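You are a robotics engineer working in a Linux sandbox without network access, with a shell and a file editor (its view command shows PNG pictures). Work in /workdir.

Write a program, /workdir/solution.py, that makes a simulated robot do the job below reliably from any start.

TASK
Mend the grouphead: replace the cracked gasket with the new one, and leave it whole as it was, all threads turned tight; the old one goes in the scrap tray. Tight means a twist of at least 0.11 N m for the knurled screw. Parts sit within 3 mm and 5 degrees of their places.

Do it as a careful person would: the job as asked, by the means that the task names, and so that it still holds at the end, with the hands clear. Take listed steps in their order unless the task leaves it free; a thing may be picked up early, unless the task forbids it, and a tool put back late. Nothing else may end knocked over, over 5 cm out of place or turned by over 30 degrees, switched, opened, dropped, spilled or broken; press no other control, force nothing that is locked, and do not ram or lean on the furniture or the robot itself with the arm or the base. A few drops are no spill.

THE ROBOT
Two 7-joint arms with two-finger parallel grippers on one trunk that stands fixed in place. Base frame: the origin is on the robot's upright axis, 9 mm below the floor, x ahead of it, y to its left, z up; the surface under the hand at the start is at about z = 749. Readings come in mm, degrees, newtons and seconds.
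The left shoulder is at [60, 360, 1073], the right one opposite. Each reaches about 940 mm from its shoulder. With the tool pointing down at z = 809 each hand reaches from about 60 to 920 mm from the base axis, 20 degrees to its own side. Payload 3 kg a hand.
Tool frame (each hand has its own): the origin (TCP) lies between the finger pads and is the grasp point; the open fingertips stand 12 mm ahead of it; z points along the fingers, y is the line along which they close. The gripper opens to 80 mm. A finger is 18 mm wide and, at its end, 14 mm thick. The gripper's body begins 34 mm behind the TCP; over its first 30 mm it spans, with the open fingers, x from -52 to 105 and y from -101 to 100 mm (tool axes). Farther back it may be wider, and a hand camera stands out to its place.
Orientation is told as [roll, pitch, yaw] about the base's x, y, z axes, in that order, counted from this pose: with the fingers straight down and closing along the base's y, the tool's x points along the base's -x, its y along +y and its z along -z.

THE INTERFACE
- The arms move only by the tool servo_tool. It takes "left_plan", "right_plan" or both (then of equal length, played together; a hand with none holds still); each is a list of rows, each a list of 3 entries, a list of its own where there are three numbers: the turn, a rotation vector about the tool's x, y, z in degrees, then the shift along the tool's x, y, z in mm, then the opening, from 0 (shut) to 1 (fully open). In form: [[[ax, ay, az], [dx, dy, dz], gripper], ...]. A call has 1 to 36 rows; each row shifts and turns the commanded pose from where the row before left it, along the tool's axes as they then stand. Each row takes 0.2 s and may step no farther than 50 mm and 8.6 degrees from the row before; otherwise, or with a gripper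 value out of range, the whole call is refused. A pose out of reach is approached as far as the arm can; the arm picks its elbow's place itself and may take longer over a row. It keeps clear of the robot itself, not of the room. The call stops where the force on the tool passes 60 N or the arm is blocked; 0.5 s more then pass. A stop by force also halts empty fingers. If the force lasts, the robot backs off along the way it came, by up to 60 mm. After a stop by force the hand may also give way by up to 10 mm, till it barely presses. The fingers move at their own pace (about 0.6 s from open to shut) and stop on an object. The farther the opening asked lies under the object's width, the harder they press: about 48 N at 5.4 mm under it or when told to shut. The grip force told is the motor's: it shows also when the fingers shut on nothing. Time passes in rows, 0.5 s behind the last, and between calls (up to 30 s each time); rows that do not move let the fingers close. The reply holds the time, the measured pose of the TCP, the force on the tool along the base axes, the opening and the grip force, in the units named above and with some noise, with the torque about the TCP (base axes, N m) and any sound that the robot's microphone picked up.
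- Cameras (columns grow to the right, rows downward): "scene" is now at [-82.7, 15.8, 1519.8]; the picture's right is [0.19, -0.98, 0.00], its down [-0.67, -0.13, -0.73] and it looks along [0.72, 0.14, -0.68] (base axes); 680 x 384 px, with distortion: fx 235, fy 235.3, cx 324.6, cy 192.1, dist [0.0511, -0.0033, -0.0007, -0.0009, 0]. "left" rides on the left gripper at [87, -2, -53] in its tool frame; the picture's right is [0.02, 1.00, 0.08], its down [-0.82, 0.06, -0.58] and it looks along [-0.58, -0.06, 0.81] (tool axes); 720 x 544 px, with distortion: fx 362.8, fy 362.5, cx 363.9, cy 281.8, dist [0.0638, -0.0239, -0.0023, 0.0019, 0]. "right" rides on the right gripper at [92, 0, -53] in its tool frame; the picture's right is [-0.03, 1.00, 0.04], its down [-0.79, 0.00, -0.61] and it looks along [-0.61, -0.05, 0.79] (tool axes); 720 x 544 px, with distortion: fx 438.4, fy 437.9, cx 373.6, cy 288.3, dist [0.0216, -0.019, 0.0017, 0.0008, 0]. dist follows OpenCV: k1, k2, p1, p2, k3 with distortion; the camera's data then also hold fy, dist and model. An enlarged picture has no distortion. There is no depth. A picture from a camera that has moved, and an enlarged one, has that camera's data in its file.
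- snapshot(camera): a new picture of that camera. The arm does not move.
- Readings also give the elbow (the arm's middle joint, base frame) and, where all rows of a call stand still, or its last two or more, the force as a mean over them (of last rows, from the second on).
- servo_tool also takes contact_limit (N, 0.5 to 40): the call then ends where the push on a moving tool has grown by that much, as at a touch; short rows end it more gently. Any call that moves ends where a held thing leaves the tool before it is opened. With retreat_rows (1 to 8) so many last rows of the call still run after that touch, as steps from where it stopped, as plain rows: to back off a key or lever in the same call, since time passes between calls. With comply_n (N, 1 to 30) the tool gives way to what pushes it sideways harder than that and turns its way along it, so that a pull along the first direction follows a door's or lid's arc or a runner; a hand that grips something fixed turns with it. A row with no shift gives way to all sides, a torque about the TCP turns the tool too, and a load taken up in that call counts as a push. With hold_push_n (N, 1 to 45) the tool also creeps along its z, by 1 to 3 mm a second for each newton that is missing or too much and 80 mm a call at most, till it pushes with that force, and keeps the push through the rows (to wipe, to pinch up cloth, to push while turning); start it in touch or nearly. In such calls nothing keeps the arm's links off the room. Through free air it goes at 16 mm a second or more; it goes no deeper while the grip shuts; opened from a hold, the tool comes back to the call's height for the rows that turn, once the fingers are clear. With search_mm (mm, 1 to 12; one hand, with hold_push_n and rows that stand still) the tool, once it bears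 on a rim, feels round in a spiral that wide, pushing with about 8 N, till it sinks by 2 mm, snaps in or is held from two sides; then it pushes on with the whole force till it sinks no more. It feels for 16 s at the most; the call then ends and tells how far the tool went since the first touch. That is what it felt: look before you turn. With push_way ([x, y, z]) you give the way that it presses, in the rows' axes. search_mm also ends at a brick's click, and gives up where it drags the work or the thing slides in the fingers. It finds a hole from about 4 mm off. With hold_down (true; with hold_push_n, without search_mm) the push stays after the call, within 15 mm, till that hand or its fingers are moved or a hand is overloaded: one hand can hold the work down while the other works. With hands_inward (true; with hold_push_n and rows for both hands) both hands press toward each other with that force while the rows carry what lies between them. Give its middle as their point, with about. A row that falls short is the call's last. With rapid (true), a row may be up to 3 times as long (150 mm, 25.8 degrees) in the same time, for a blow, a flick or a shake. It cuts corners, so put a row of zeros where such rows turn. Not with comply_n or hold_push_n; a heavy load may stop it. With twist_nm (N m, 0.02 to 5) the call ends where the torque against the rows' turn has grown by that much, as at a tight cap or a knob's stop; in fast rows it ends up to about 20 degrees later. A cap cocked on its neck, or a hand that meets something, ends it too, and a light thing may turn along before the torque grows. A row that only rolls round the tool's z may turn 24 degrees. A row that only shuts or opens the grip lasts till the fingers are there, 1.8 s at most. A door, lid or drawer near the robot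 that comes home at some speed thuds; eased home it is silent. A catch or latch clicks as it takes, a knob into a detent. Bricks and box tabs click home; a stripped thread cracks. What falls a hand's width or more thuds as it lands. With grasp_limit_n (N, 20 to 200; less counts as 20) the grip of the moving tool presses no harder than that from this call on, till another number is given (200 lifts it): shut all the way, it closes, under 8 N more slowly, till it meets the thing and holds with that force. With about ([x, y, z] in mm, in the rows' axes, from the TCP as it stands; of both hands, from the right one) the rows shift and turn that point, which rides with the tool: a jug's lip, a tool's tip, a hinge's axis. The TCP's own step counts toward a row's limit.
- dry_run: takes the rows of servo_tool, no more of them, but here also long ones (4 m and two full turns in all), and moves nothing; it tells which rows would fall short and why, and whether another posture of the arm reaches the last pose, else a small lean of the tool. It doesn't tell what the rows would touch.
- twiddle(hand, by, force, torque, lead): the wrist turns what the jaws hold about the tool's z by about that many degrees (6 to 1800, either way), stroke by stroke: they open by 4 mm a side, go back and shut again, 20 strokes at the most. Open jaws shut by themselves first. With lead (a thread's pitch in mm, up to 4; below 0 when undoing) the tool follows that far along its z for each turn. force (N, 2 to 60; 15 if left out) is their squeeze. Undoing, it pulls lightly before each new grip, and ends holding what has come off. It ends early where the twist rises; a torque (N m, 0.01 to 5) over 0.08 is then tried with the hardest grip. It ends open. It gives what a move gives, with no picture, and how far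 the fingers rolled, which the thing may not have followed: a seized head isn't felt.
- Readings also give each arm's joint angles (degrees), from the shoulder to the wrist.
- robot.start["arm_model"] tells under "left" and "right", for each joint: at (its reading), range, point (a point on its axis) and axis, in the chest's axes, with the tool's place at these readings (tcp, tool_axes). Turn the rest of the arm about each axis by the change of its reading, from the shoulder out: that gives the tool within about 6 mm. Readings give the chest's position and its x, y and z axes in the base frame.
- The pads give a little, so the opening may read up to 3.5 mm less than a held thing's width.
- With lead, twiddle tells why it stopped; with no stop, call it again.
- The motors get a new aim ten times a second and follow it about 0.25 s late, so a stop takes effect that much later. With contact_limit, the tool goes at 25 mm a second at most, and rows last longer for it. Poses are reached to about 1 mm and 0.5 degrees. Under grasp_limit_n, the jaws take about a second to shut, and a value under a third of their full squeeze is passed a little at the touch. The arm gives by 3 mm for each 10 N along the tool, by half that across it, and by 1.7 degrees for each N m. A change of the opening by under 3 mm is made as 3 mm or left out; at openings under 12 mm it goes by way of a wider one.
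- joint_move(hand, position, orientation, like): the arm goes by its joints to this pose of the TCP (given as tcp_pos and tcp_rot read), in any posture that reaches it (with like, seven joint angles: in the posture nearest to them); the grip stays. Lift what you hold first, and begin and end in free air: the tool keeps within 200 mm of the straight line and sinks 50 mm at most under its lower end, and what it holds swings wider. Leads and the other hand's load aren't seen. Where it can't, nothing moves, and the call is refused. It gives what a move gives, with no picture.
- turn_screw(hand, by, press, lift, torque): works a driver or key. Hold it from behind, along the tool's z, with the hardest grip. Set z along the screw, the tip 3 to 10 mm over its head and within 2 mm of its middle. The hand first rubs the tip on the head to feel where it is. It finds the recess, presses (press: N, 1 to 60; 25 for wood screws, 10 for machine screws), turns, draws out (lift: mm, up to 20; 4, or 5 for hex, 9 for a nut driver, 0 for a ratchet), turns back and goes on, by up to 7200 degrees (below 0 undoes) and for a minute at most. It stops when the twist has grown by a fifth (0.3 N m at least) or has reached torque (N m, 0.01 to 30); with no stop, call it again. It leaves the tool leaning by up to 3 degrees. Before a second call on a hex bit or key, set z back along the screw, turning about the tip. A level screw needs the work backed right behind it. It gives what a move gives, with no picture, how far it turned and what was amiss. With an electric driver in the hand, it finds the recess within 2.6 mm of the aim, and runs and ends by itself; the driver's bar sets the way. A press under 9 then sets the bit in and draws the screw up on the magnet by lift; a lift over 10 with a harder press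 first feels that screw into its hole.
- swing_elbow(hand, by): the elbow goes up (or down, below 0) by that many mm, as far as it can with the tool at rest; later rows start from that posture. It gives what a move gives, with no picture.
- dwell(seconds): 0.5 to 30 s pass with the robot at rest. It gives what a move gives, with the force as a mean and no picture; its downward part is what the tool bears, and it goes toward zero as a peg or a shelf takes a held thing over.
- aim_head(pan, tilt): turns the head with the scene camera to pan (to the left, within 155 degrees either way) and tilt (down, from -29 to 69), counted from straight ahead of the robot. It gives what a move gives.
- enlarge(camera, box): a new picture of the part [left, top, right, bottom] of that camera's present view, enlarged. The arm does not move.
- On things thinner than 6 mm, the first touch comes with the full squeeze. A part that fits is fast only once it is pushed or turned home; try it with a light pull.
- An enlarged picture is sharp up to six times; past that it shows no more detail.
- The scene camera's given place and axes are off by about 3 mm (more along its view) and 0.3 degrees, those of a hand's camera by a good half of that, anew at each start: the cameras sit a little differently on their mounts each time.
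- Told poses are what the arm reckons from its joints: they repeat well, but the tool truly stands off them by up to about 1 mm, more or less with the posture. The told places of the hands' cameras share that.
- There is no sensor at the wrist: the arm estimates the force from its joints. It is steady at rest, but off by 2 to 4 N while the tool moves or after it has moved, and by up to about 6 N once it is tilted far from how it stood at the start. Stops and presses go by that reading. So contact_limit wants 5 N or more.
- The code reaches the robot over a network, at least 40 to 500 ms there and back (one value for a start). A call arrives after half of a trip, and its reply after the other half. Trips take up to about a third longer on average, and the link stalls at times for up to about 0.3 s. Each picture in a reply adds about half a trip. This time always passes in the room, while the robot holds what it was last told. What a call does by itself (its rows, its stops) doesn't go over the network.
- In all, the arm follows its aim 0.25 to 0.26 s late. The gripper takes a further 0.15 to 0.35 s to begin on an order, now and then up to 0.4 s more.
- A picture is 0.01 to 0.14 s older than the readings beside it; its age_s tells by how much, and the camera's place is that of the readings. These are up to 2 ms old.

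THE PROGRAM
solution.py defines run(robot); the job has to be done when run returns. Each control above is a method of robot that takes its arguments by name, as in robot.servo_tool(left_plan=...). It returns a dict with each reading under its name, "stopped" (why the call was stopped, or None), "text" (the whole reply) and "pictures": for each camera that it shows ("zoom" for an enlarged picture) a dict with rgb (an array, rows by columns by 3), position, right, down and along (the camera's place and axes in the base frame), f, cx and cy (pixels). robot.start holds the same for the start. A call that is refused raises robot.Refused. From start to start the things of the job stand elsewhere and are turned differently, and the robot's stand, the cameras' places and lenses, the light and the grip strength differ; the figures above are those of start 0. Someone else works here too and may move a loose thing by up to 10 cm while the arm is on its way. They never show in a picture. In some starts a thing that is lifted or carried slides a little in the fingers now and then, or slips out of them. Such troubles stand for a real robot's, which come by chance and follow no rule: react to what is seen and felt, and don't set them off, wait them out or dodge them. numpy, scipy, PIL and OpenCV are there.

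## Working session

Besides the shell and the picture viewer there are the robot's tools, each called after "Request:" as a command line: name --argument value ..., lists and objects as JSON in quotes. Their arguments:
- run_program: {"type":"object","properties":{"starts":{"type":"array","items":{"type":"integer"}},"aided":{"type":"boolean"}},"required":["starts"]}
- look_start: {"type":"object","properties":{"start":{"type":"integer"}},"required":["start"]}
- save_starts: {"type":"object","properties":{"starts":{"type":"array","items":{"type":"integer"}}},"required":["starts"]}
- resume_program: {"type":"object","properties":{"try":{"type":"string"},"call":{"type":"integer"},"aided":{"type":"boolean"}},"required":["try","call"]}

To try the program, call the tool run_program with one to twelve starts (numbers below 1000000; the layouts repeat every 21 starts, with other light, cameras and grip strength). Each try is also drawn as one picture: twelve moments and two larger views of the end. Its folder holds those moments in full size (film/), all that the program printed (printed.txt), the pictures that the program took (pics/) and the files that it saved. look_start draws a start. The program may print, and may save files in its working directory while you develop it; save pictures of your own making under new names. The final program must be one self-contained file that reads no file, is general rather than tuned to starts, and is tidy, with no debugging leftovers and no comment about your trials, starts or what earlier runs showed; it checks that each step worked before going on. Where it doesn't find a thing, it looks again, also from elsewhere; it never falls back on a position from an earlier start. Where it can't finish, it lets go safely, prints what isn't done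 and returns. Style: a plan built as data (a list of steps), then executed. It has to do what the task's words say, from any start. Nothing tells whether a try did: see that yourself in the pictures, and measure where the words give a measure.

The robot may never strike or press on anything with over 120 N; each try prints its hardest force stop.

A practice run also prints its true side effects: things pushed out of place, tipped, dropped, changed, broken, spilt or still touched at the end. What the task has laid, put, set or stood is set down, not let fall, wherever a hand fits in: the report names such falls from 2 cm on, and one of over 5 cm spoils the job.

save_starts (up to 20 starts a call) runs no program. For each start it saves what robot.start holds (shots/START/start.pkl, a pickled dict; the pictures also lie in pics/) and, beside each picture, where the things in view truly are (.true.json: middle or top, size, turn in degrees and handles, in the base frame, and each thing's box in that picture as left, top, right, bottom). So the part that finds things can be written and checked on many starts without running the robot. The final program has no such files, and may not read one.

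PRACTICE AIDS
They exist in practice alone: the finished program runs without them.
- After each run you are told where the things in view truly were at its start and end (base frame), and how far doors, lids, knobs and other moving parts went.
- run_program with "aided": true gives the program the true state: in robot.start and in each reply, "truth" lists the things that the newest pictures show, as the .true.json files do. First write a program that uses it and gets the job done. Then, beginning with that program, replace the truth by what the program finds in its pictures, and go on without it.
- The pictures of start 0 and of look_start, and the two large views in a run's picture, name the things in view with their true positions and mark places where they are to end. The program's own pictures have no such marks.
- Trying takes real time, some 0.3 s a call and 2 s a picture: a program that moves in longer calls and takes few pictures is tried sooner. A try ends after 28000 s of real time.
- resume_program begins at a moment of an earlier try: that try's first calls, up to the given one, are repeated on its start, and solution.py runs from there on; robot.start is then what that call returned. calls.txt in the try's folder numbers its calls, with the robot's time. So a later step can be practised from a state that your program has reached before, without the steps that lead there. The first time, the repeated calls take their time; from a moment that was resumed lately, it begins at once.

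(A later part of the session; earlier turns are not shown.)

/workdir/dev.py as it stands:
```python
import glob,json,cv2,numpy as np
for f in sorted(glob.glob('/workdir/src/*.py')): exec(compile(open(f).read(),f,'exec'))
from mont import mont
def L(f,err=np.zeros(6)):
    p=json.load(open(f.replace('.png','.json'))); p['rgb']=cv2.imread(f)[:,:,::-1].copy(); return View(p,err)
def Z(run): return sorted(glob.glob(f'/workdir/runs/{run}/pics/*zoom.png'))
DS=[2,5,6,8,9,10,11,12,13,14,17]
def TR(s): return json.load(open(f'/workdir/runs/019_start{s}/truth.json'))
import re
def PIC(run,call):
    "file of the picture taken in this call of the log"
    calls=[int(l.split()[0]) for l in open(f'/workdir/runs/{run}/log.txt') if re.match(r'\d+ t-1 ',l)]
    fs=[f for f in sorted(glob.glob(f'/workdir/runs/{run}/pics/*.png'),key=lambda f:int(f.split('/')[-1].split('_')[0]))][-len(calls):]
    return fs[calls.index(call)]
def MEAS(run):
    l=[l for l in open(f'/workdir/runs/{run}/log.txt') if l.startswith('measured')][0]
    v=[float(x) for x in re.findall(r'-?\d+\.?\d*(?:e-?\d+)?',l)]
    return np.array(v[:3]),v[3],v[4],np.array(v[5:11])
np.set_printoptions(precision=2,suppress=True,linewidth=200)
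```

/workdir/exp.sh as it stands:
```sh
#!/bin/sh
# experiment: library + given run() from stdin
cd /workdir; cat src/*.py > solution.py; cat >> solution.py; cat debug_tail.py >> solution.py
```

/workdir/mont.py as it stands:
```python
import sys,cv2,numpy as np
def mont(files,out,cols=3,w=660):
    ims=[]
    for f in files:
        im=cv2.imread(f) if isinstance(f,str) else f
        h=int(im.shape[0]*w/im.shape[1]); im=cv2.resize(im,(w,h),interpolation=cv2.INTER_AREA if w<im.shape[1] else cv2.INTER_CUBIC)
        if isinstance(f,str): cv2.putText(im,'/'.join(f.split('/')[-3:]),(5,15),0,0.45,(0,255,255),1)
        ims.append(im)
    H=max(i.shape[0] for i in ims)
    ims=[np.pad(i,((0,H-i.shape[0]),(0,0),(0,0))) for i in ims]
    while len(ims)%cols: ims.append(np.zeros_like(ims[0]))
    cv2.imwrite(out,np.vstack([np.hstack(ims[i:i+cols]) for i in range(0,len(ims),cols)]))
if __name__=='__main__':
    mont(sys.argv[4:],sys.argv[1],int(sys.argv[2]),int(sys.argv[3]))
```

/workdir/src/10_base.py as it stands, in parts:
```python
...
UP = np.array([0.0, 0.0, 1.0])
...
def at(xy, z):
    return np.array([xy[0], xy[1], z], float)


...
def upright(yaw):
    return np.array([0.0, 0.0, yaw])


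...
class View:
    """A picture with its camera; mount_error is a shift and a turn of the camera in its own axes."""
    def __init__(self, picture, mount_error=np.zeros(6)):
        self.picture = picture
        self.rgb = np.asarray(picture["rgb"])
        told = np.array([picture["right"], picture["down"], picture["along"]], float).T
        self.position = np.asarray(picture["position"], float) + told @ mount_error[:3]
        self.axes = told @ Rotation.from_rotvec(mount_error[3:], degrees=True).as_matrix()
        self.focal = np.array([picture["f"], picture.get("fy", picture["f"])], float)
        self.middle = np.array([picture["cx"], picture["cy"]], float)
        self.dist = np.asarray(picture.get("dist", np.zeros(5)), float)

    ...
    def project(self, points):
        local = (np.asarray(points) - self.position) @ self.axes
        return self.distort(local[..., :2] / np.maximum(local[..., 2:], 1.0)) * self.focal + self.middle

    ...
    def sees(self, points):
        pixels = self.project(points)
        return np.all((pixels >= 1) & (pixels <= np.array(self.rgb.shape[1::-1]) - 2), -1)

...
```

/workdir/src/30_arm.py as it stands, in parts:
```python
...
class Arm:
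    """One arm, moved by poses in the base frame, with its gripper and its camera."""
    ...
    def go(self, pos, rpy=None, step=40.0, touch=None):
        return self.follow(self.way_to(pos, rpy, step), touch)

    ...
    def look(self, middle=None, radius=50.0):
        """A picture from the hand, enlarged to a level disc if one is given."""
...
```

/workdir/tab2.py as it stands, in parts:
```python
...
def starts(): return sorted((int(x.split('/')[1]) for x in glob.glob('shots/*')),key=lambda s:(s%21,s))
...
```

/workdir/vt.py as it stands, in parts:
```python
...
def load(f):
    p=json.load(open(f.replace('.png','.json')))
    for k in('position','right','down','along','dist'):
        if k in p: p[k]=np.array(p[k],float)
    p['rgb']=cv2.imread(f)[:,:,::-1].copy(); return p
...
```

View /workdir/m.png

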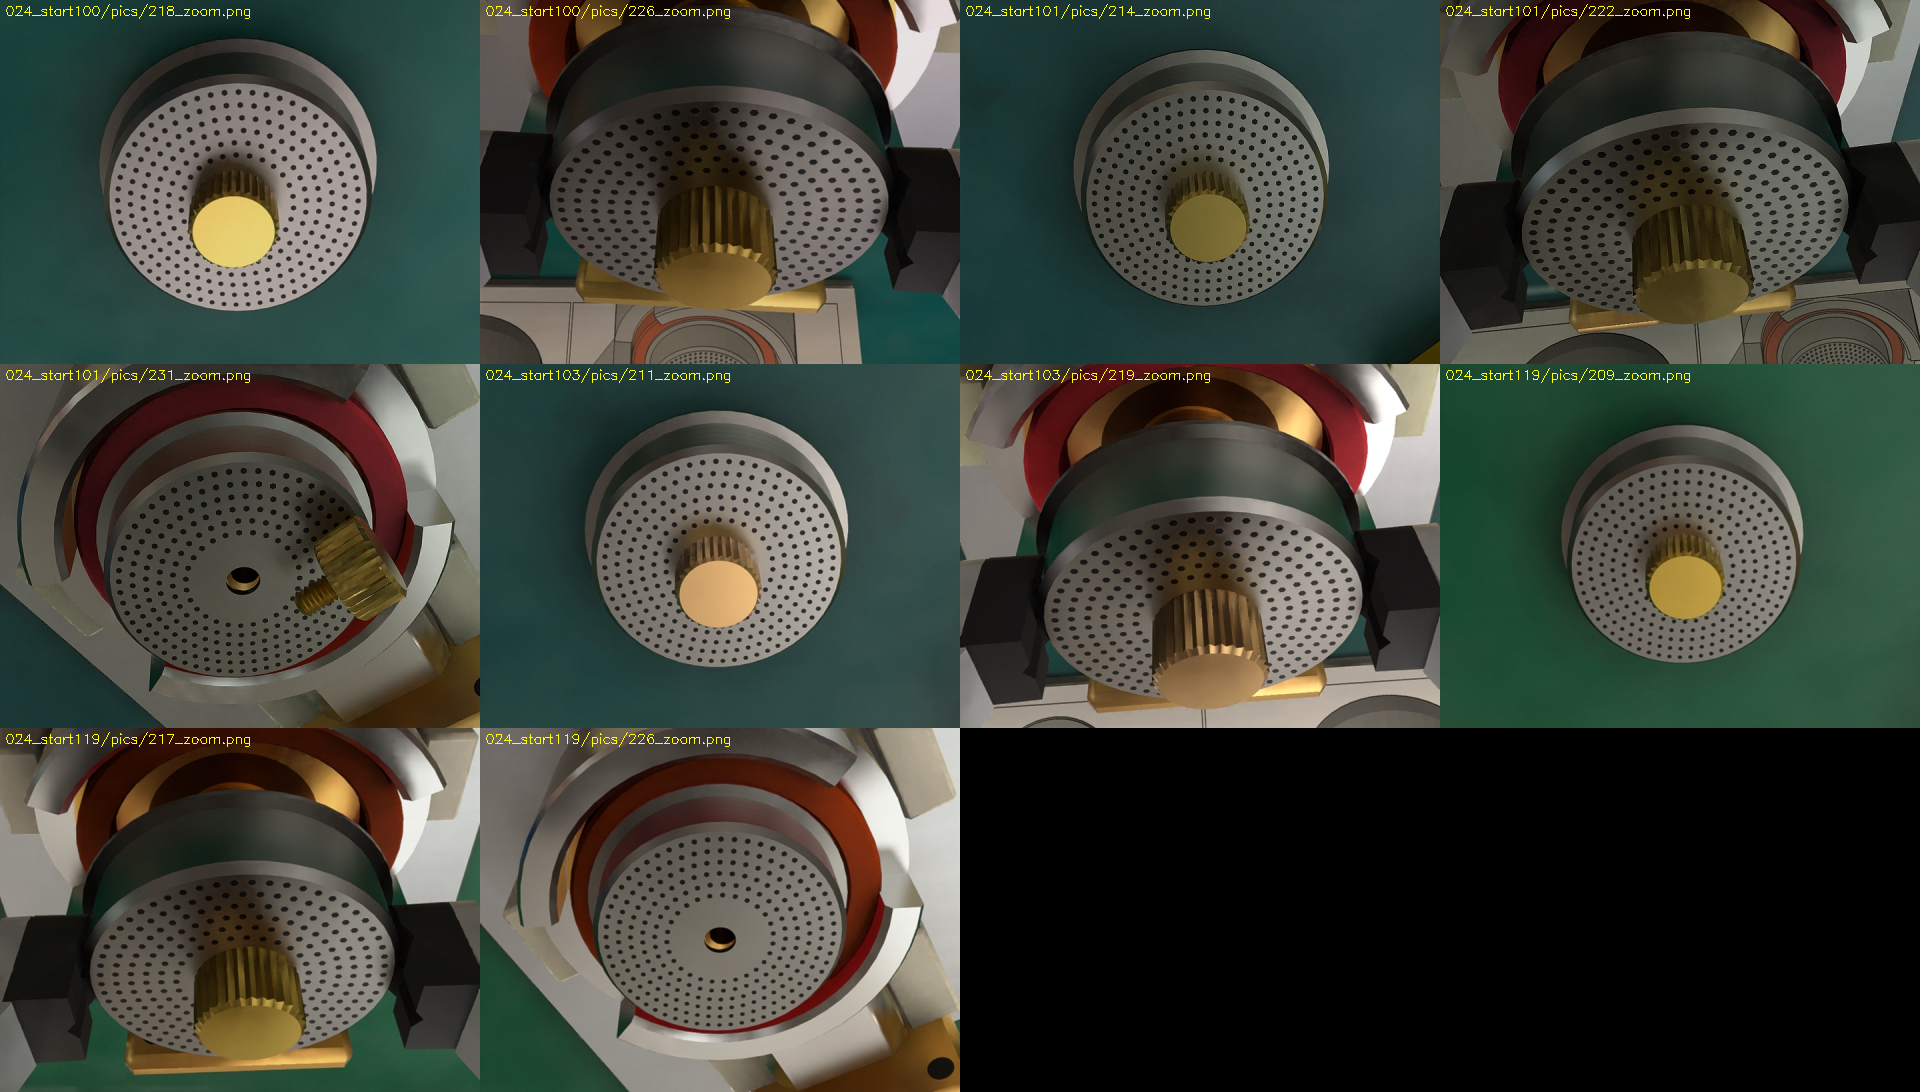

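```bash
cd /workdir
./exp.sh <<'E'
def tr(r):
    out={}
    for t in r.get('truth',[]) if isinstance(r.get('truth'),list) else sum(r['truth'].values(),[]):
        out[t.get('name')]=t
    return out
def run(robot):
    arm=Arm(robot,'left'); arm.opening=0
    r=robot.snapshot(camera='left'); print('Stopped', str(r['truth'])[:100]); print(r['truth'])
    p=arm.pos.copy(); rpy=upright(3.5)
    z0=825.5
    for dz in (12,10,9,8,7,6,5,4,3,2,1,0):
        arm.go(at([750.15,6.94],z0+dz),rpy,1.0)
        arm.look(arm.pos+3*UP,30)
        r=robot.snapshot(camera='left')
        print(dz,arm.pos,[ (t) for t in r['truth'] if 'screw' in str(t) and 'holder' not in str(t)])
E
```

```text
(no output)
```

Request:
resume_program --try "024_start101" --call 200 --aided true

```text
start 101: the program ran to its end; ended at 533 s after 39 calls; force stops 0; side effects: bg screen is still touched; picture: runs/025_start101/film.png
truly, at the start (base frame, mm): new gasket middle [799.0, -156.0, 754.0], turned 179.0 degrees; group screen middle [750.0, 8.0, 816.0], turned -86.0 degrees; knurled screw middle [750.0, 8.0, 824.0], turned -86.0 degrees; cracked gasket middle [750.0, 8.0, 803.0], turned -86.0 degrees; scrap tray top [718.0, 245.0, 753.0], turned -70.0 degrees; scrap tray middle [718.0, 245.0, 763.0], turned -70.0 degrees; screw holder middle [674.0, -185.0, 758.0], turned -135.0 degrees; returned grouphead middle [777.0, 9.0, 790.0], turned -86.0 degrees
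truly, at the end (base frame, mm): new gasket middle [750.0, 8.0, 803.0], turned 145.0 degrees; group screen middle [750.0, 7.0, 816.0], turned -86.0 degrees; knurled screw middle [750.0, 7.0, 831.0], turned 157.0 degrees; returned grouphead middle [777.0, 9.0, 790.0], turned -86.0 degrees; screw holder middle [674.0, -185.0, 758.0], turned -135.0 degrees; leaflet middle [1038.0, -36.0, 881.0], turned -88.0 degrees
Stopped
```

```bash
cd /workdir && grep -v 't-1' runs/025_start101/log.txt | cut -c1-330 | tail -24 | cut -c1-200; python3 mont.py m.png 4 480 $(ls runs/025_start101/pics/*zoom.png | tail -12)
```

```text
4 t517 go  l [750.7, 6.6, 837.1] [-0.1, 0.1, 3.5] w56.9 F[-1.1, -0.7, -1.9] M0.03 e1136  
12 [750.7   6.6 837.1] [{'name': 'knurled screw', 'centre': [750.0, 7.0, 836.0], 'size': [19.0, 19.0, 20.0], 'yaw': 157.0, 'tilt': 0, 'foot_top_z': [827.0, 846.0]}]
7 t518 go  l [750.6, 6.5, 835.1] [0.4, 0.1, 3.5] w56.9 F[-1.5, -0.6, -1.9] M0.08 e1134  
10 [750.6   6.5 835.1] [{'name': 'knurled screw', 'centre': [750.0, 6.0, 835.0], 'size': [19.0, 19.0, 20.0], 'yaw': 157.0, 'tilt': 0, 'foot_top_z': [825.0, 844.0]}]
10 t520 go  l [750.6, 6.5, 833.9] [0.4, 0.1, 3.5] w56.9 F[-1.4, -0.9, -2.4] M0.09 e1133  
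9 [750.6   6.5 833.9] [{'name': 'knurled screw', 'centre': [750.0, 7.0, 833.0], 'size': [19.0, 19.0, 20.0], 'yaw': 157.0, 'tilt': 0, 'foot_top_z': [823.0, 843.0]}]
13 t521 go  l [750.7, 6.5, 834.1] [-0.1, 0.1, 3.5] w56.9 F[-1.3, -1.0, -2.2] M0.11 e1135  
8 [750.7   6.5 834.1] [{'name': 'knurled screw', 'centre': [750.0, 7.0, 833.0], 'size': [19.0, 19.0, 20.0], 'yaw': 157.0, 'tilt': 0, 'foot_top_z': [824.0, 843.0]}]
16 t523 go  l [749.8, 6.9, 832.3] [-0.1, 0.1, 3.6] w56.9 F[-0.8, -0.3, -2.1] M0.09 e1135  
7 [749.8   6.9 832.3] [{'name': 'knurled screw', 'centre': [750.0, 7.0, 832.0], 'size': [19.0, 19.0, 20.0], 'yaw': 157.0, 'tilt': 0, 'foot_top_z': [822.0, 841.0]}]
19 t524 go  l [750.3, 6.9, 831.6] [-0.1, 0.1, 3.5] w56.9 F[-2.2, -1.0, -2.0] M0.07 e1134  
6 [750.3   6.9 831.6] [{'name': 'knurled screw', 'centre': [750.0, 7.0, 831.0], 'size': [19.0, 19.0, 20.0], 'yaw': 157.0, 'tilt': 0, 'foot_top_z': [821.0, 840.0]}]
22 t526 go  l [750.2, 7.0, 831.2] [-0.1, 0.1, 3.5] w56.9 F[-2.2, -1.0, -2.3] M0.06 e1134  
5 [750.2   7.  831.2] [{'name': 'knurled screw', 'centre': [750.0, 7.0, 831.0], 'size': [19.0, 19.0, 20.0], 'yaw': 157.0, 'tilt': 0, 'foot_top_z': [821.0, 840.0]}]
25 t527 go  l [750.1, 6.9, 830.0] [-0.1, 0.1, 3.5] w56.9 F[-2.3, -1.1, -2.1] M0.08 e1133  
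4 [750.1   6.9 830. ] [{'name': 'knurled screw', 'centre': [750.0, 7.0, 831.0], 'size': [19.0, 19.0, 20.0], 'yaw': 157.0, 'tilt': 0, 'foot_top_z': [821.0, 840.0]}]
28 t529 go  l [750.0, 6.9, 828.5] [-0.1, 0.1, 3.5] w56.9 F[-1.8, -1.3, -1.7] M0.09 e1133  
3 [750.    6.9 828.5] [{'name': 'knurled screw', 'centre': [750.0, 7.0, 831.0], 'size': [19.0, 19.0, 20.0], 'yaw': 157.0, 'tilt': 0, 'foot_top_z': [821.0, 840.0]}]
31 t530 go  l [750.0, 6.9, 827.4] [-0.1, 0.1, 3.5] w56.9 F[-1.8, -1.4, -1.4] M0.11 e1132  
2 [750.    6.9 827.4] [{'name': 'knurled screw', 'centre': [750.0, 7.0, 831.0], 'size': [19.0, 19.0, 20.0], 'yaw': 157.0, 'tilt': 0, 'foot_top_z': [821.0, 840.0]}]
34 t532 go  l [749.9, 6.8, 826.4] [0.4, -0.4, 3.5] w56.9 F[-1.5, -0.7, -1.3] M0.14 e1132  
1 [749.9   6.8 826.4] [{'name': 'knurled screw', 'centre': [750.0, 7.0, 831.0], 'size': [19.0, 19.0, 20.0], 'yaw': 157.0, 'tilt': 0, 'foot_top_z': [821.0, 840.0]}]
37 t533 go  l [750.4, 6.9, 825.0] [-0.1, 0.0, 3.5] w56.9 F[-1.6, 0.0, -0.4] M0.12 e1131  
0 [750.4   6.9 825. ] [{'name': 'knurled screw', 'centre': [750.0, 7.0, 831.0], 'size': [19.0, 19.0, 20.0], 'yaw': 157.0, 'tilt': 0, 'foot_top_z': [821.0, 840.0]}]
```

View /workdir/m.png

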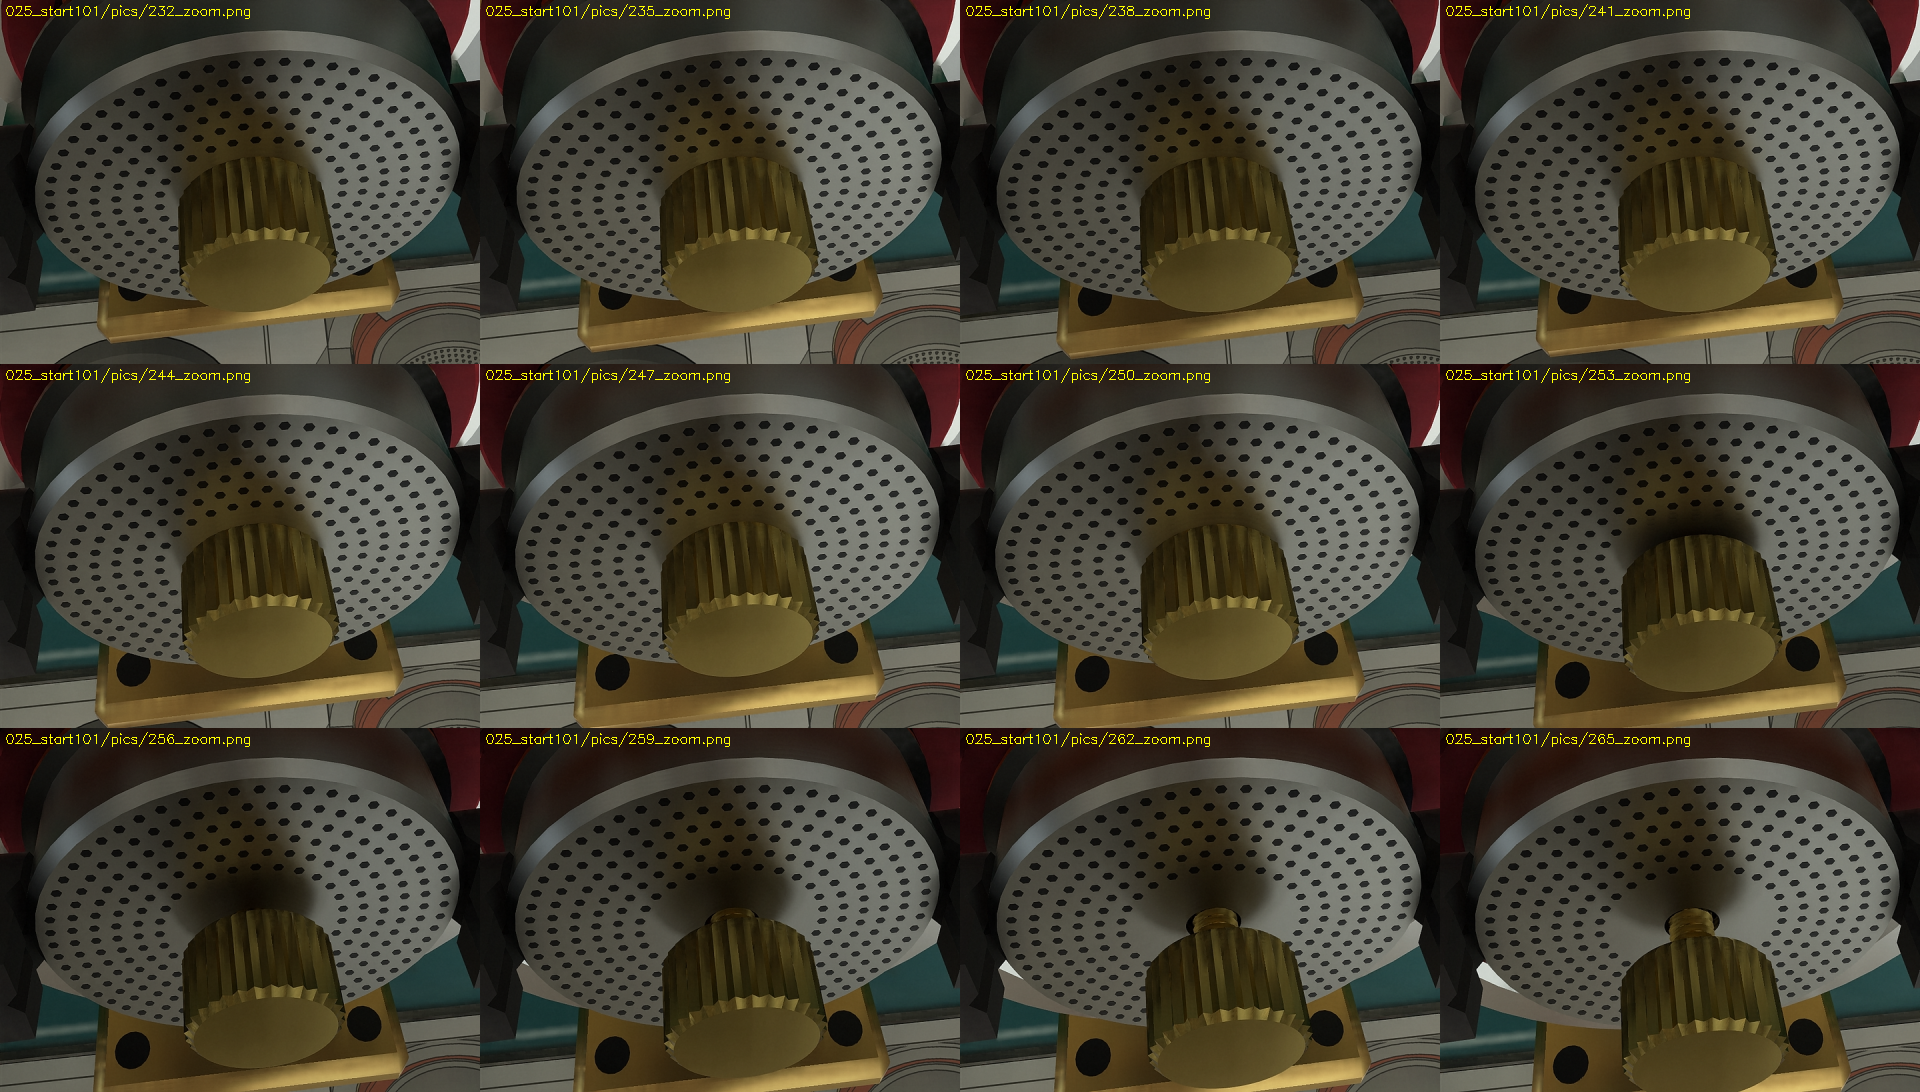

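```bash
cd /workdir && cat > exp_lib.py <<'E'
def T(robot,cam,names=('knurled screw','group screen')):
    r=robot.snapshot(camera=cam)
    return ' '.join('%s %s t%s'%(t['name'].split()[1],[int(v) for v in t['centre']],t.get('tilt')) for t in r['truth'] if t['name'] in names)
E
cat exp_lib.py - > /tmp/e.py <<'E'
def run(robot):
    arm=Arm(robot,'left'); arm.opening=0
    rpy=upright(13)
    z0=805.1
    for dz in (12,10,9,8,7,6,5,4):
        arm.go(at([753.15,244.4],z0+dz),rpy,1.0)
        arm.look(arm.pos-5*UP,48)
        print('R',dz,arm.pos,arm.force,arm.width,T(robot,'left',('knurled screw','group screen','new gasket')))
E
./exp.sh < /tmp/e.py
```

```text
(no output)
```

Request:
resume_program --try "024_start103" --call 198 --aided true

```text
start 103: the program ran to its end; ended at 517 s after 26 calls; force stops 0; side effects: bg screen is still touched; picture: runs/026_start103/film.png
truly, at the start (base frame, mm): new gasket middle [747.0, -53.0, 735.0], turned -166.0 degrees; group screen middle [753.0, 244.0, 796.0], turned -77.0 degrees; knurled screw middle [753.0, 244.0, 804.0], turned -77.0 degrees; cracked gasket middle [753.0, 244.0, 784.0], turned -77.0 degrees; scrap tray top [674.0, 483.0, 734.0], turned -84.0 degrees; screw holder middle [714.0, 82.0, 738.0], turned -30.0 degrees; scrap tray middle [674.0, 483.0, 744.0], turned -84.0 degrees
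truly, at the end (base frame, mm): new gasket middle [753.0, 245.0, 784.0], turned 77.0 degrees; group screen middle [753.0, 244.0, 800.0], turned -78.0 degrees; knurled screw middle [753.0, 244.0, 811.0], turned -135.0 degrees; returned grouphead middle [779.0, 250.0, 770.0], turned -77.0 degrees; screw holder middle [714.0, 82.0, 738.0], turned -30.0 degrees; leaflet middle [1016.0, 369.0, 863.0], turned -78.0 degrees
```

```bash
cd /workdir && grep '^R' runs/026_start103/log.txt | cut -c1-200; python3 mont.py m.png 4 480 $(ls runs/026_start103/pics/*zoom.png | tail -8)
```

```text
R 12 [753.2 244.1 817.6] [ 0.5  1.7 -1.7] 56.2 gasket [753, 245, 784] t0 screen [753, 244, 808] t0 screw [753, 244, 817] t0
R 10 [753.3 244.1 814.9] [ 0.6  2.1 -1.9] 56.2 gasket [753, 245, 784] t0 screen [753, 244, 806] t0 screw [753, 244, 814] t0
R 9 [753.2 244.4 814.1] [ 0.3  0.9 -2.3] 56.2 gasket [753, 245, 784] t0 screen [753, 244, 805] t0 screw [753, 244, 813] t0
R 8 [753.2 244.5 813.6] [ 0.   1.1 -1.8] 56.2 gasket [753, 245, 784] t0 screen [753, 244, 804] t0 screw [753, 244, 813] t0
R 7 [753.2 244.6 812.3] [-0.1  1.  -2.2] 56.2 gasket [753, 245, 784] t0 screen [753, 244, 803] t0 screw [753, 244, 811] t0
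R 6 [753.2 244.6 812.3] [ 0.1  1.2 -0.7] 56.2 gasket [753, 245, 784] t0 screen [753, 244, 803] t0 screw [753, 244, 811] t0
R 5 [753.2 244.  809.5] [ 0.5  1.5 -2.3] 56.2 gasket [753, 245, 784] t0 screen [753, 244, 800] t0 screw [753, 244, 811] t0
R 4 [753.2 244.1 809.8] [ 0.4  1.6 -2.4] 56.2 gasket [753, 245, 784] t0 screen [753, 244, 800] t0 screw [753, 244, 811] t0
```

View /workdir/m.png

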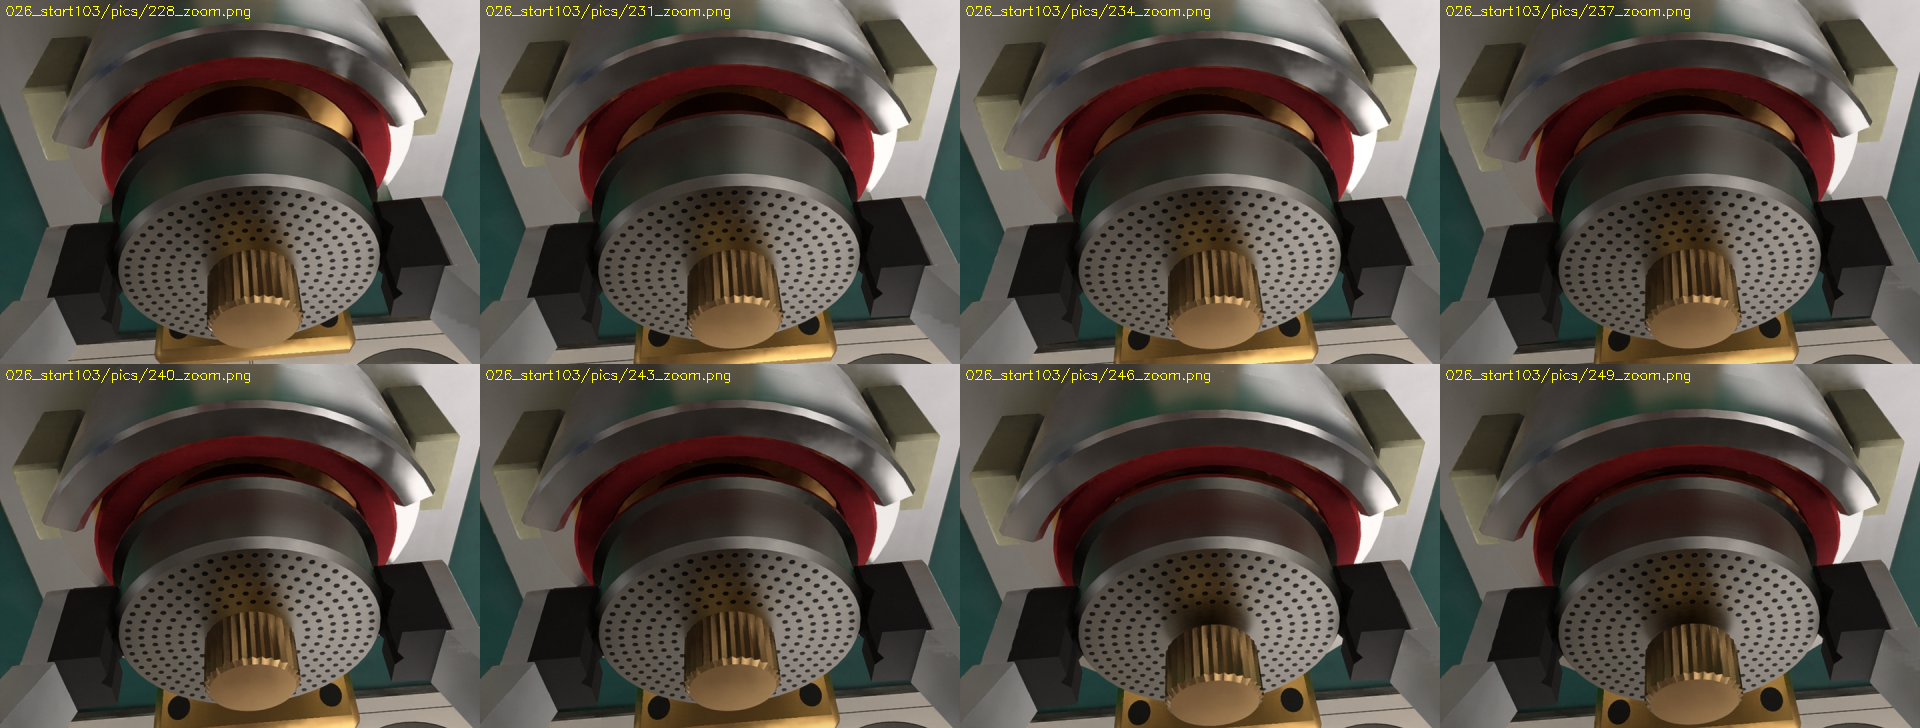

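```bash
cd /workdir && cat exp_lib.py - > /tmp/e.py <<'E'
def run(robot):
    arm=Arm(robot,'right'); arm.opening=0
    rpy=upright(-2)
    z0=813.4
    for dz in (12,10,9,8,7,6,5,4,3,2,1,0):
        arm.go(at([768.6,-114.8],z0+dz),rpy,1.0)
        arm.look(arm.pos-5*UP,48)
        print('R',dz,arm.pos,arm.force,arm.width,T(robot,'right',('knurled screw','group screen','new gasket')))
E
./exp.sh < /tmp/e.py
```

```text
(no output)
```

Request:
resume_program --try "024_start100" --call 204 --aided true

```text
start 100: the program ran to its end; ended at 512 s after 38 calls; force stops 0; side effects: bg screen is still touched; picture: runs/027_start100/film.png
truly, at the start (base frame, mm): new gasket middle [792.0, -271.0, 740.0], turned -62.0 degrees; group screen middle [768.0, -116.0, 804.0], turned -92.0 degrees; knurled screw middle [768.0, -116.0, 813.0], turned -92.0 degrees; cracked gasket middle [768.0, -116.0, 791.0], turned -92.0 degrees; scrap tray top [753.0, 122.0, 739.0], turned -103.0 degrees; scrap tray middle [753.0, 122.0, 749.0], turned -103.0 degrees; screw holder middle [676.0, -282.0, 744.0], turned -69.0 degrees; returned grouphead middle [796.0, -117.0, 777.0], turned -92.0 degrees
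truly, at the end (base frame, mm): new gasket middle [768.0, -116.0, 791.0], turned -105.0 degrees; group screen middle [769.0, -115.0, 804.0], turned -92.0 degrees; knurled screw middle [768.0, -115.0, 819.0], turned 61.0 degrees; cracked gasket middle [756.0, 119.0, 744.0], turned -42.0 degrees; scrap tray top [753.0, 122.0, 739.0], turned -103.0 degrees; returned grouphead middle [796.0, -117.0, 777.0], turned -92.0 degrees; screw holder middle [676.0, -282.0, 744.0], turned -69.0 degrees; scrap tray middle [753.0, 122.0, 749.0], turned -103.0 degrees; leaflet middle [1068.0, -241.0, 859.0], turned -87.0 degrees
```

```bash
cd /workdir && grep '^R' runs/027_start100/log.txt | cut -c1-200; python3 mont.py m.png 4 400 $(ls runs/027_start100/pics/*zoom.png | tail -12)
```

```text
R 12 [ 768.6 -114.8  825. ] [ 0.4  0.1 -1.5] 58.8 gasket [768, -116, 791] t0 screen [769, -115, 816] t0 screw [769, -115, 824] t0
R 10 [ 768.7 -114.8  823.6] [ 0.4  1.1 -1.4] 58.8 gasket [768, -116, 791] t0 screen [769, -115, 814] t0 screw [769, -115, 823] t0
R 9 [ 768.6 -115.2  821.8] [-0.7 -0.2 -1.4] 58.8 gasket [768, -116, 791] t0 screen [769, -115, 813] t1 screw [771, -115, 821] t1
R 8 [ 768.6 -115.   822. ] [-0.7 -0.4 -1.3] 58.8 gasket [768, -116, 791] t0 screen [768, -115, 812] t2 screw [768, -115, 821] t2
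R 7 [ 768.6 -114.9  820.4] [-1.1 -0.7 -0.3] 58.8 gasket [768, -116, 791] t0 screen [769, -115, 810] t0 screw [768, -115, 819] t0
R 6 [ 768.8 -115.1  819.2] [-0.4 -0.9 -0.7] 58.8 gasket [768, -116, 791] t0 screen [769, -115, 809] t0 screw [768, -115, 819] t0
R 5 [ 768.7 -115.   818.4] [-0.1 -0.1 -0.5] 58.8 gasket [768, -116, 791] t0 screen [769, -115, 808] t0 screw [768, -115, 819] t0
R 4 [ 768.7 -115.   818.5] [-0.5  0.  -0.5] 58.8 gasket [768, -116, 791] t0 screen [769, -115, 808] t0 screw [768, -115, 819] t0
R 3 [ 768.7 -114.6  816. ] [-0.2 -0.2 -0.5] 58.8 gasket [768, -116, 791] t0 screen [769, -115, 806] t0 screw [768, -115, 819] t0
R 2 [ 768.6 -115.   815.4] [-0.4  0.6 -0.5] 58.8 gasket [768, -116, 791] t0 screen [769, -115, 806] t0 screw [768, -115, 819] t0
R 1 [ 768.8 -114.8  814.7] [-0.6  2.1 -0.4] 58.8 gasket [768, -116, 791] t0 screen [769, -115, 805] t0 screw [768, -115, 819] t0
R 0 [ 768.8 -114.8  814.2] [-1.3  2.5 -0.1] 58.8 gasket [768, -116, 791] t0 screen [769, -115, 804] t0 screw [768, -115, 819] t0
```

View /workdir/m.png

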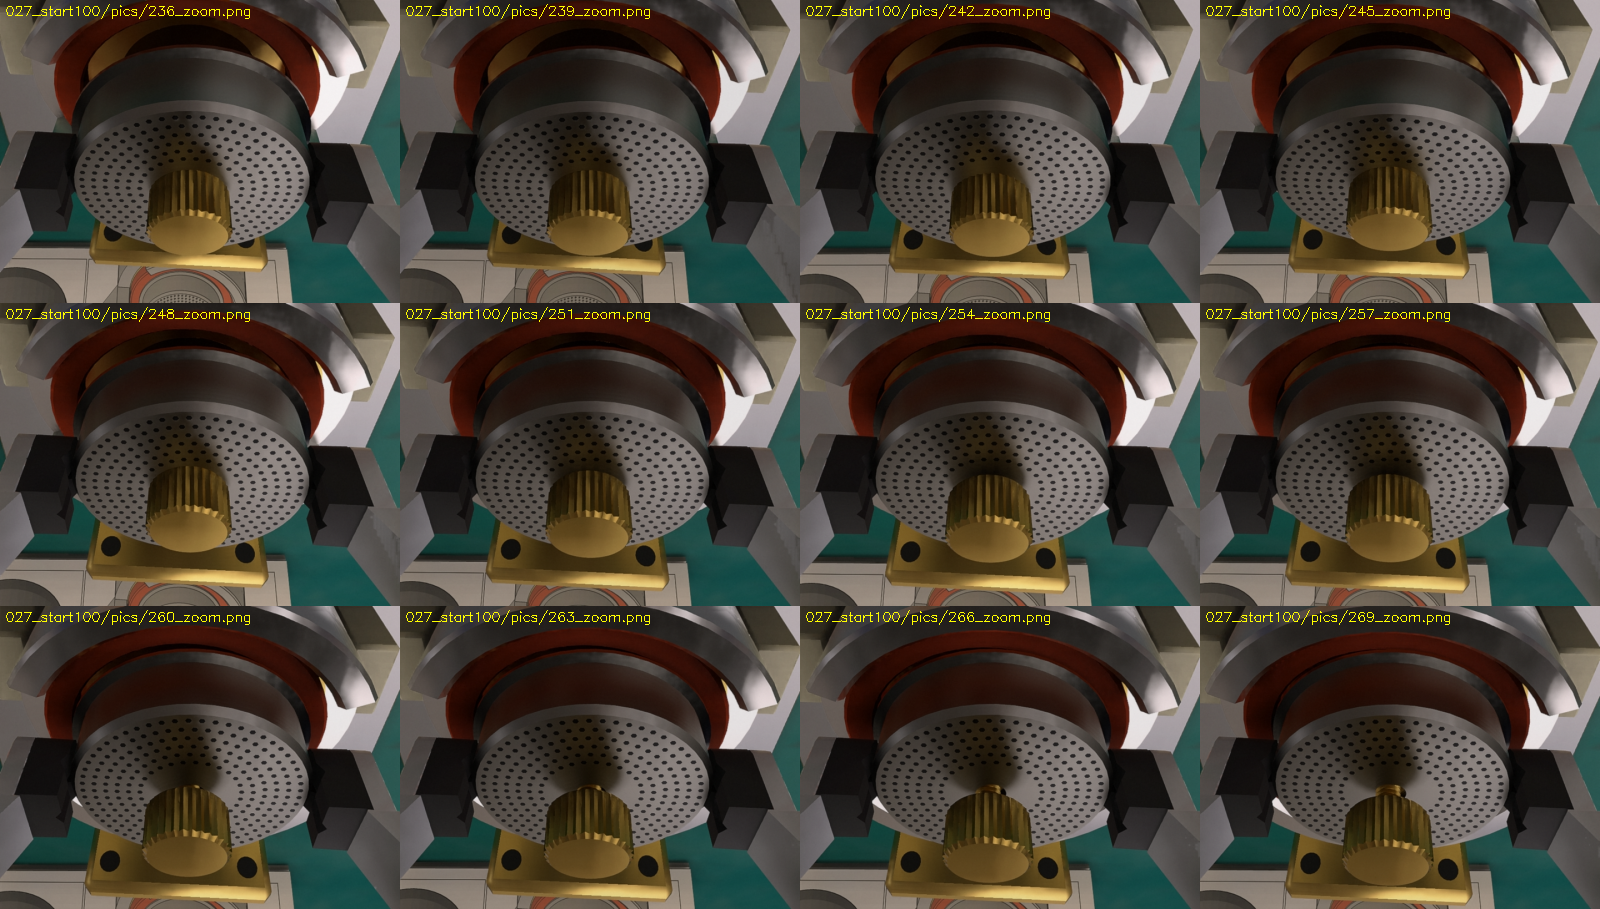

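```bash
cd /workdir && cat exp_lib.py - > /tmp/e.py <<'E'
def run(robot):
    arm=Arm(robot,'left'); arm.opening=0
    rpy=upright(13)
    z0=805.1; c=np.array([753.6,244.3,0])
    for step,off in [(0.3,(0,0)),(1.5,(0,0)),(0.3,(0,0)),(0.3,(1,0)),(0.3,(-1,0)),(0.3,(0,1)),(0.3,(0,-1)),(0.3,(2,0)),(0.3,(-2,0)),(0.3,(0,2)),(0.3,(0,-2))]:
        p=c+at(off,0)
        arm.go(at(p,z0+14),rpy,1.0)
        arm.go(at(p,z0+12),rpy,1.0)
        a=T(robot,'left')
        ok=arm.go(at(p,z0+3.5),rpy,step,7.0)
        print('R',step,off,ok,arm.pos-at(c,z0),arm.force,arm.width,a,'|',T(robot,'left'))
        arm.look(arm.pos+3*UP,30)
        arm.go(at(arm.aim_pos,z0+14),rpy,1.0)
E
./exp.sh < /tmp/e.py
```

```text
(no output)
```

Request:
resume_program --try "024_start103" --call 198 --aided true

```text
start 103: the program ran to its end; ended at 631 s after 79 calls; force stops 0; side effects: bg screen is still touched; picture: runs/028_start103/film.png
truly, at the start (base frame, mm): new gasket middle [747.0, -53.0, 735.0], turned -166.0 degrees; group screen middle [753.0, 244.0, 796.0], turned -77.0 degrees; knurled screw middle [753.0, 244.0, 804.0], turned -77.0 degrees; cracked gasket middle [753.0, 244.0, 784.0], turned -77.0 degrees; scrap tray top [674.0, 483.0, 734.0], turned -84.0 degrees; screw holder middle [714.0, 82.0, 738.0], turned -30.0 degrees; scrap tray middle [674.0, 483.0, 744.0], turned -84.0 degrees
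truly, at the end (base frame, mm): new gasket middle [753.0, 245.0, 784.0], turned 77.0 degrees; group screen middle [753.0, 242.0, 809.0], turned -78.0 degrees; knurled screw middle [739.0, 234.0, 826.0], turned -60.0 degrees; returned grouphead middle [779.0, 250.0, 770.0], turned -77.0 degrees; screw holder middle [714.0, 82.0, 738.0], turned -30.0 degrees; leaflet middle [1016.0, 369.0, 863.0], turned -78.0 degrees
```

```bash
cd /workdir && grep '^R' runs/028_start103/log.txt | cut -c1-230
```

```text
R 0.3 (0, 0) True [0.  0.1 4. ] [ 0.7  1.2 -1.2] 56.2 screen [753, 244, 808] t0 screw [754, 244, 816] t0 | screen [753, 244, 800] t0 screw [739, 236, 816] t90
R 1.5 (0, 0) True [-0.1 -0.1  2.9] [ 0.2  1.8 -3.1] 56.2 screen [754, 244, 808] t0 screw [740, 236, 824] t90 | screen [753, 244, 799] t0 screw [739, 236, 815] t90
R 0.3 (0, 0) True [0.5 0.  3.7] [-0.2  2.2 -2.2] 56.2 screen [753, 244, 808] t1 screw [740, 236, 825] t90 | screen [754, 244, 799] t1 screw [740, 236, 816] t90
R 0.3 (1, 0) True [0.9 0.  3.7] [-0.3  1.4 -2.3] 56.2 screen [754, 245, 808] t0 screw [740, 237, 825] t90 | screen [754, 244, 800] t0 screw [740, 236, 816] t90
R 0.3 (-1, 0) True [-0.5  0.5  2.8] [ 0.3  1.5 -2.3] 56.2 screen [753, 244, 808] t0 screw [739, 236, 824] t90 | screen [753, 244, 799] t0 screw [739, 237, 815] t90
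R 0.3 (0, 1) True [0.2 1.2 4. ] [ 0.9  1.4 -1.4] 56.2 screen [753, 245, 808] t0 screw [739, 237, 825] t90 | screen [753, 245, 800] t0 screw [739, 238, 816] t90
R 0.3 (0, -1) True [-0.1 -0.8  3.5] [ 0.7  0.7 -2.5] 56.2 screen [753, 243, 808] t0 screw [739, 236, 824] t90 | screen [753, 243, 799] t0 screw [739, 235, 816] t90
R 0.3 (2, 0) True [ 2.1 -0.2  3.4] [ 0.3  0.4 -2.5] 56.2 screen [755, 244, 807] t0 screw [741, 237, 824] t90 | screen [755, 244, 799] t0 screw [741, 236, 816] t90
R 0.3 (-2, 0) True [-1.8  0.2  3.8] [-0.4  1.8 -1.4] 56.2 screen [751, 244, 808] t0 screw [738, 236, 825] t90 | screen [751, 244, 799] t0 screw [737, 237, 816] t90
R 0.3 (0, 2) True [0.  2.  3.3] [ 0.4  1.3 -1.5] 56.2 screen [753, 246, 808] t0 screw [740, 238, 824] t90 | screen [753, 246, 799] t0 screw [739, 238, 815] t90
R 0.3 (0, -2) True [ 0.1 -2.3  2.7] [ 0.   1.  -2.2] 56.2 screen [753, 242, 808] t0 screw [739, 235, 825] t90 | screen [753, 242, 799] t0 screw [739, 234, 815] t90
```

```bash
cd /workdir
cat tab2.py; ls shots | tr '\n' ' '; python3 - <<'E'
import json,glob,os
seen={}
for d in sorted(glob.glob('/workdir/shots/*'),key=lambda d:int(d.split('/')[-1])):
    s=int(d.split('/')[-1])
    for f in glob.glob(d+'/pics/*.true.json'):
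        for t in (lambda j: j if isinstance(j,list) else j.get('things',j))(json.load(open(f))):
            if t['name']=='screw holder' and (s%21 not in seen):
                seen[s%21]=(s,t)
for k in sorted(seen): print(k,seen[k][0],{a:b for a,b in seen[k][1].items() if a not in('name','box')})
E
```

```text
import json,glob,numpy as np
def T(s):
    seen={}
    for f in glob.glob(f'shots/{s}/pics/*.true.json'):
        for t in json.load(open(f))['things']:
            if 'centre' in t: seen[t['name']]=t
    return seen
def starts(): return sorted((int(x.split('/')[1]) for x in glob.glob('shots/*')),key=lambda s:(s%21,s))
if __name__=='__main__':
  for s in starts():
    t=T(s)
    if not t or s%21 not in (0,1,4,5,6,8,9,14,16,17,18): continue
    o='%2d/%2d'%(s%21,s)
    for n in('group screen','new gasket','scrap tray','screw holder'):
        if n in t:
            c=t[n]['centre']; o+=' | %d %d'%(c[0],c[1])
            if n[0]!='s': o+=' L%d R%d'%(np.hypot(c[0]-60,c[1]-360),np.hypot(c[0]-60,c[1]+360))
    print(o,t['screw holder']['tilt'],t['group screen']['yaw'],t['new gasket']['size'][0],t['new gasket']['tilt'])
0 1 10 11 12 13 14 15 16 17 18 19 2 20 21 22 23 25 26 27 29 3 30 35 36 37 38 39 4 46 47 48 5 50 51 56 6 60 67 69 7 71 8 9 90 0 0 {'centre': [655.0, -56.0, 774.0], 'size': [51.0, 51.0, 16.0], 'yaw': -105.0, 'tilt': 90, 'foot_top_z': [749.0, 800.0]}
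1 1 {'centre': [735.0, -51.0, 744.0], 'size': [47.0, 47.0, 15.0], 'yaw': -68.0, 'tilt': 0, 'foot_top_z': [737.0, 752.0]}
3 3 {'centre': [671.0, -96.0, 757.0], 'size': [52.0, 52.0, 17.0], 'yaw': -63.0, 'tilt': 0, 'foot_top_z': [749.0, 766.0]}
4 4 {'centre': [625.0, -165.0, 757.0], 'size': [53.0, 53.0, 17.0], 'yaw': -40.0, 'tilt': 0, 'foot_top_z': [748.0, 765.0]}
5 5 {'centre': [711.0, -117.0, 751.0], 'size': [51.0, 51.0, 16.0], 'yaw': -62.0, 'tilt': 0, 'foot_top_z': [743.0, 759.0]}
6 6 {'centre': [700.0, -205.0, 752.0], 'size': [53.0, 53.0, 17.0], 'yaw': -137.0, 'tilt': 0, 'foot_top_z': [744.0, 761.0]}
7 7 {'centre': [676.0, -133.0, 748.0], 'size': [48.0, 48.0, 15.0], 'yaw': -39.0, 'tilt': 0, 'foot_top_z': [740.0, 756.0]}
8 8 {'centre': [741.0, -265.0, 773.0], 'size': [51.0, 51.0, 16.0], 'yaw': 111.0, 'tilt': 90, 'foot_top_z': [747.0, 798.0]}
9 9 {'centre': [753.0, -272.0, 770.0], 'size': [49.0, 49.0, 16.0], 'yaw': 102.0, 'tilt': 90, 'foot_top_z': [745.0, 794.0]}
10 10 {'centre': [694.0, -335.0, 757.0], 'size': [49.0, 49.0, 16.0], 'yaw': -142.0, 'tilt': 0, 'foot_top_z': [749.0, 765.0]}
11 11 {'centre': [682.0, -42.0, 750.0], 'size': [51.0, 51.0, 16.0], 'yaw': -64.0, 'tilt': 0, 'foot_top_z': [742.0, 759.0]}
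12 12 {'centre': [606.0, -316.0, 751.0], 'size': [52.0, 52.0, 17.0], 'yaw': -97.0, 'tilt': 0, 'foot_top_z': [743.0, 759.0]}
13 13 {'centre': [694.0, -30.0, 754.0], 'size': [52.0, 52.0, 17.0], 'yaw': -45.0, 'tilt': 0, 'foot_top_z': [746.0, 763.0]}
14 14 {'centre': [705.0, -101.0, 740.0], 'size': [47.0, 47.0, 15.0], 'yaw': -144.0, 'tilt': 0, 'foot_top_z': [732.0, 747.0]}
16 16 {'centre': [676.0, -282.0, 744.0], 'size': [53.0, 53.0, 17.0], 'yaw': -69.0, 'tilt': 0, 'foot_top_z': [735.0, 752.0]}
17 17 {'centre': [674.0, -185.0, 758.0], 'size': [51.0, 51.0, 16.0], 'yaw': -135.0, 'tilt': 0, 'foot_top_z': [750.0, 766.0]}
18 18 {'centre': [608.0, -163.0, 749.0], 'size': [54.0, 54.0, 17.0], 'yaw': -154.0, 'tilt': 0, 'foot_top_z': [741.0, 758.0]}
19 19 {'centre': [714.0, 82.0, 738.0], 'size': [51.0, 51.0, 16.0], 'yaw': -30.0, 'tilt': 0, 'foot_top_z': [730.0, 747.0]}
20 20 {'centre': [615.0, -55.0, 757.0], 'size': [47.0, 47.0, 15.0], 'yaw': -60.0, 'tilt': 90, 'foot_top_z': [733.0, 780.0]}
```

```bash
cd /workdir && python3 - <<'E'
from dev import *
import tab2
H={}
for s in tab2.starts():
    t=tab2.T(s)
    if 'screw holder' in t and s%21 not in H: H[s%21]=t['screw holder']
tiles=[]
for run in sorted(glob.glob('runs/024_start*'))+['runs/019_start8','runs/019_start9','runs/008_start0']:
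    s=int(run.split('start')[1])
    if s%21 not in H: continue
    c=np.array(H[s%21]['centre']); best=(0,None)
    for f in glob.glob(run+'/pics/*.json'):
        if 'true' in f: continue
        p=json.load(open(f)); 
        if 'position' not in p: continue
        p['rgb']=np.zeros((384,680,3)) if p['position'][2]>1400 else np.zeros((544,720,3))
        v=View(p)
        if v.sees(c+np.array([[i,j,0] for i in(-25,25) for j in (-25,25)])).all():
            sc=v.focal[0]/np.linalg.norm(c-v.position)
            if sc>best[0]: best=(sc,f)
    if best[1]:
        v=L(best[1].replace('.json','.png')); u=v.project(c); r=int(best[0]*55)
        im=cv2.getRectSubPix(v.rgb,(2*r,2*r),(float(u[0]),float(u[1]))); im=cv2.resize(im,(320,320),interpolation=cv2.INTER_CUBIC)
        cv2.putText(im,'%s L%d %.1f'%(run[5:],s%21,best[0]),(3,14),0,.5,(255,255,0)); tiles.append(im)
while len(tiles)%5: tiles.append(tiles[0]*0)
cv2.imwrite('m.png',np.vstack([np.hstack(tiles[i:i+5]) for i in range(0,len(tiles),5)])[:,:,::-1])
E
```

```text
(no output)
```

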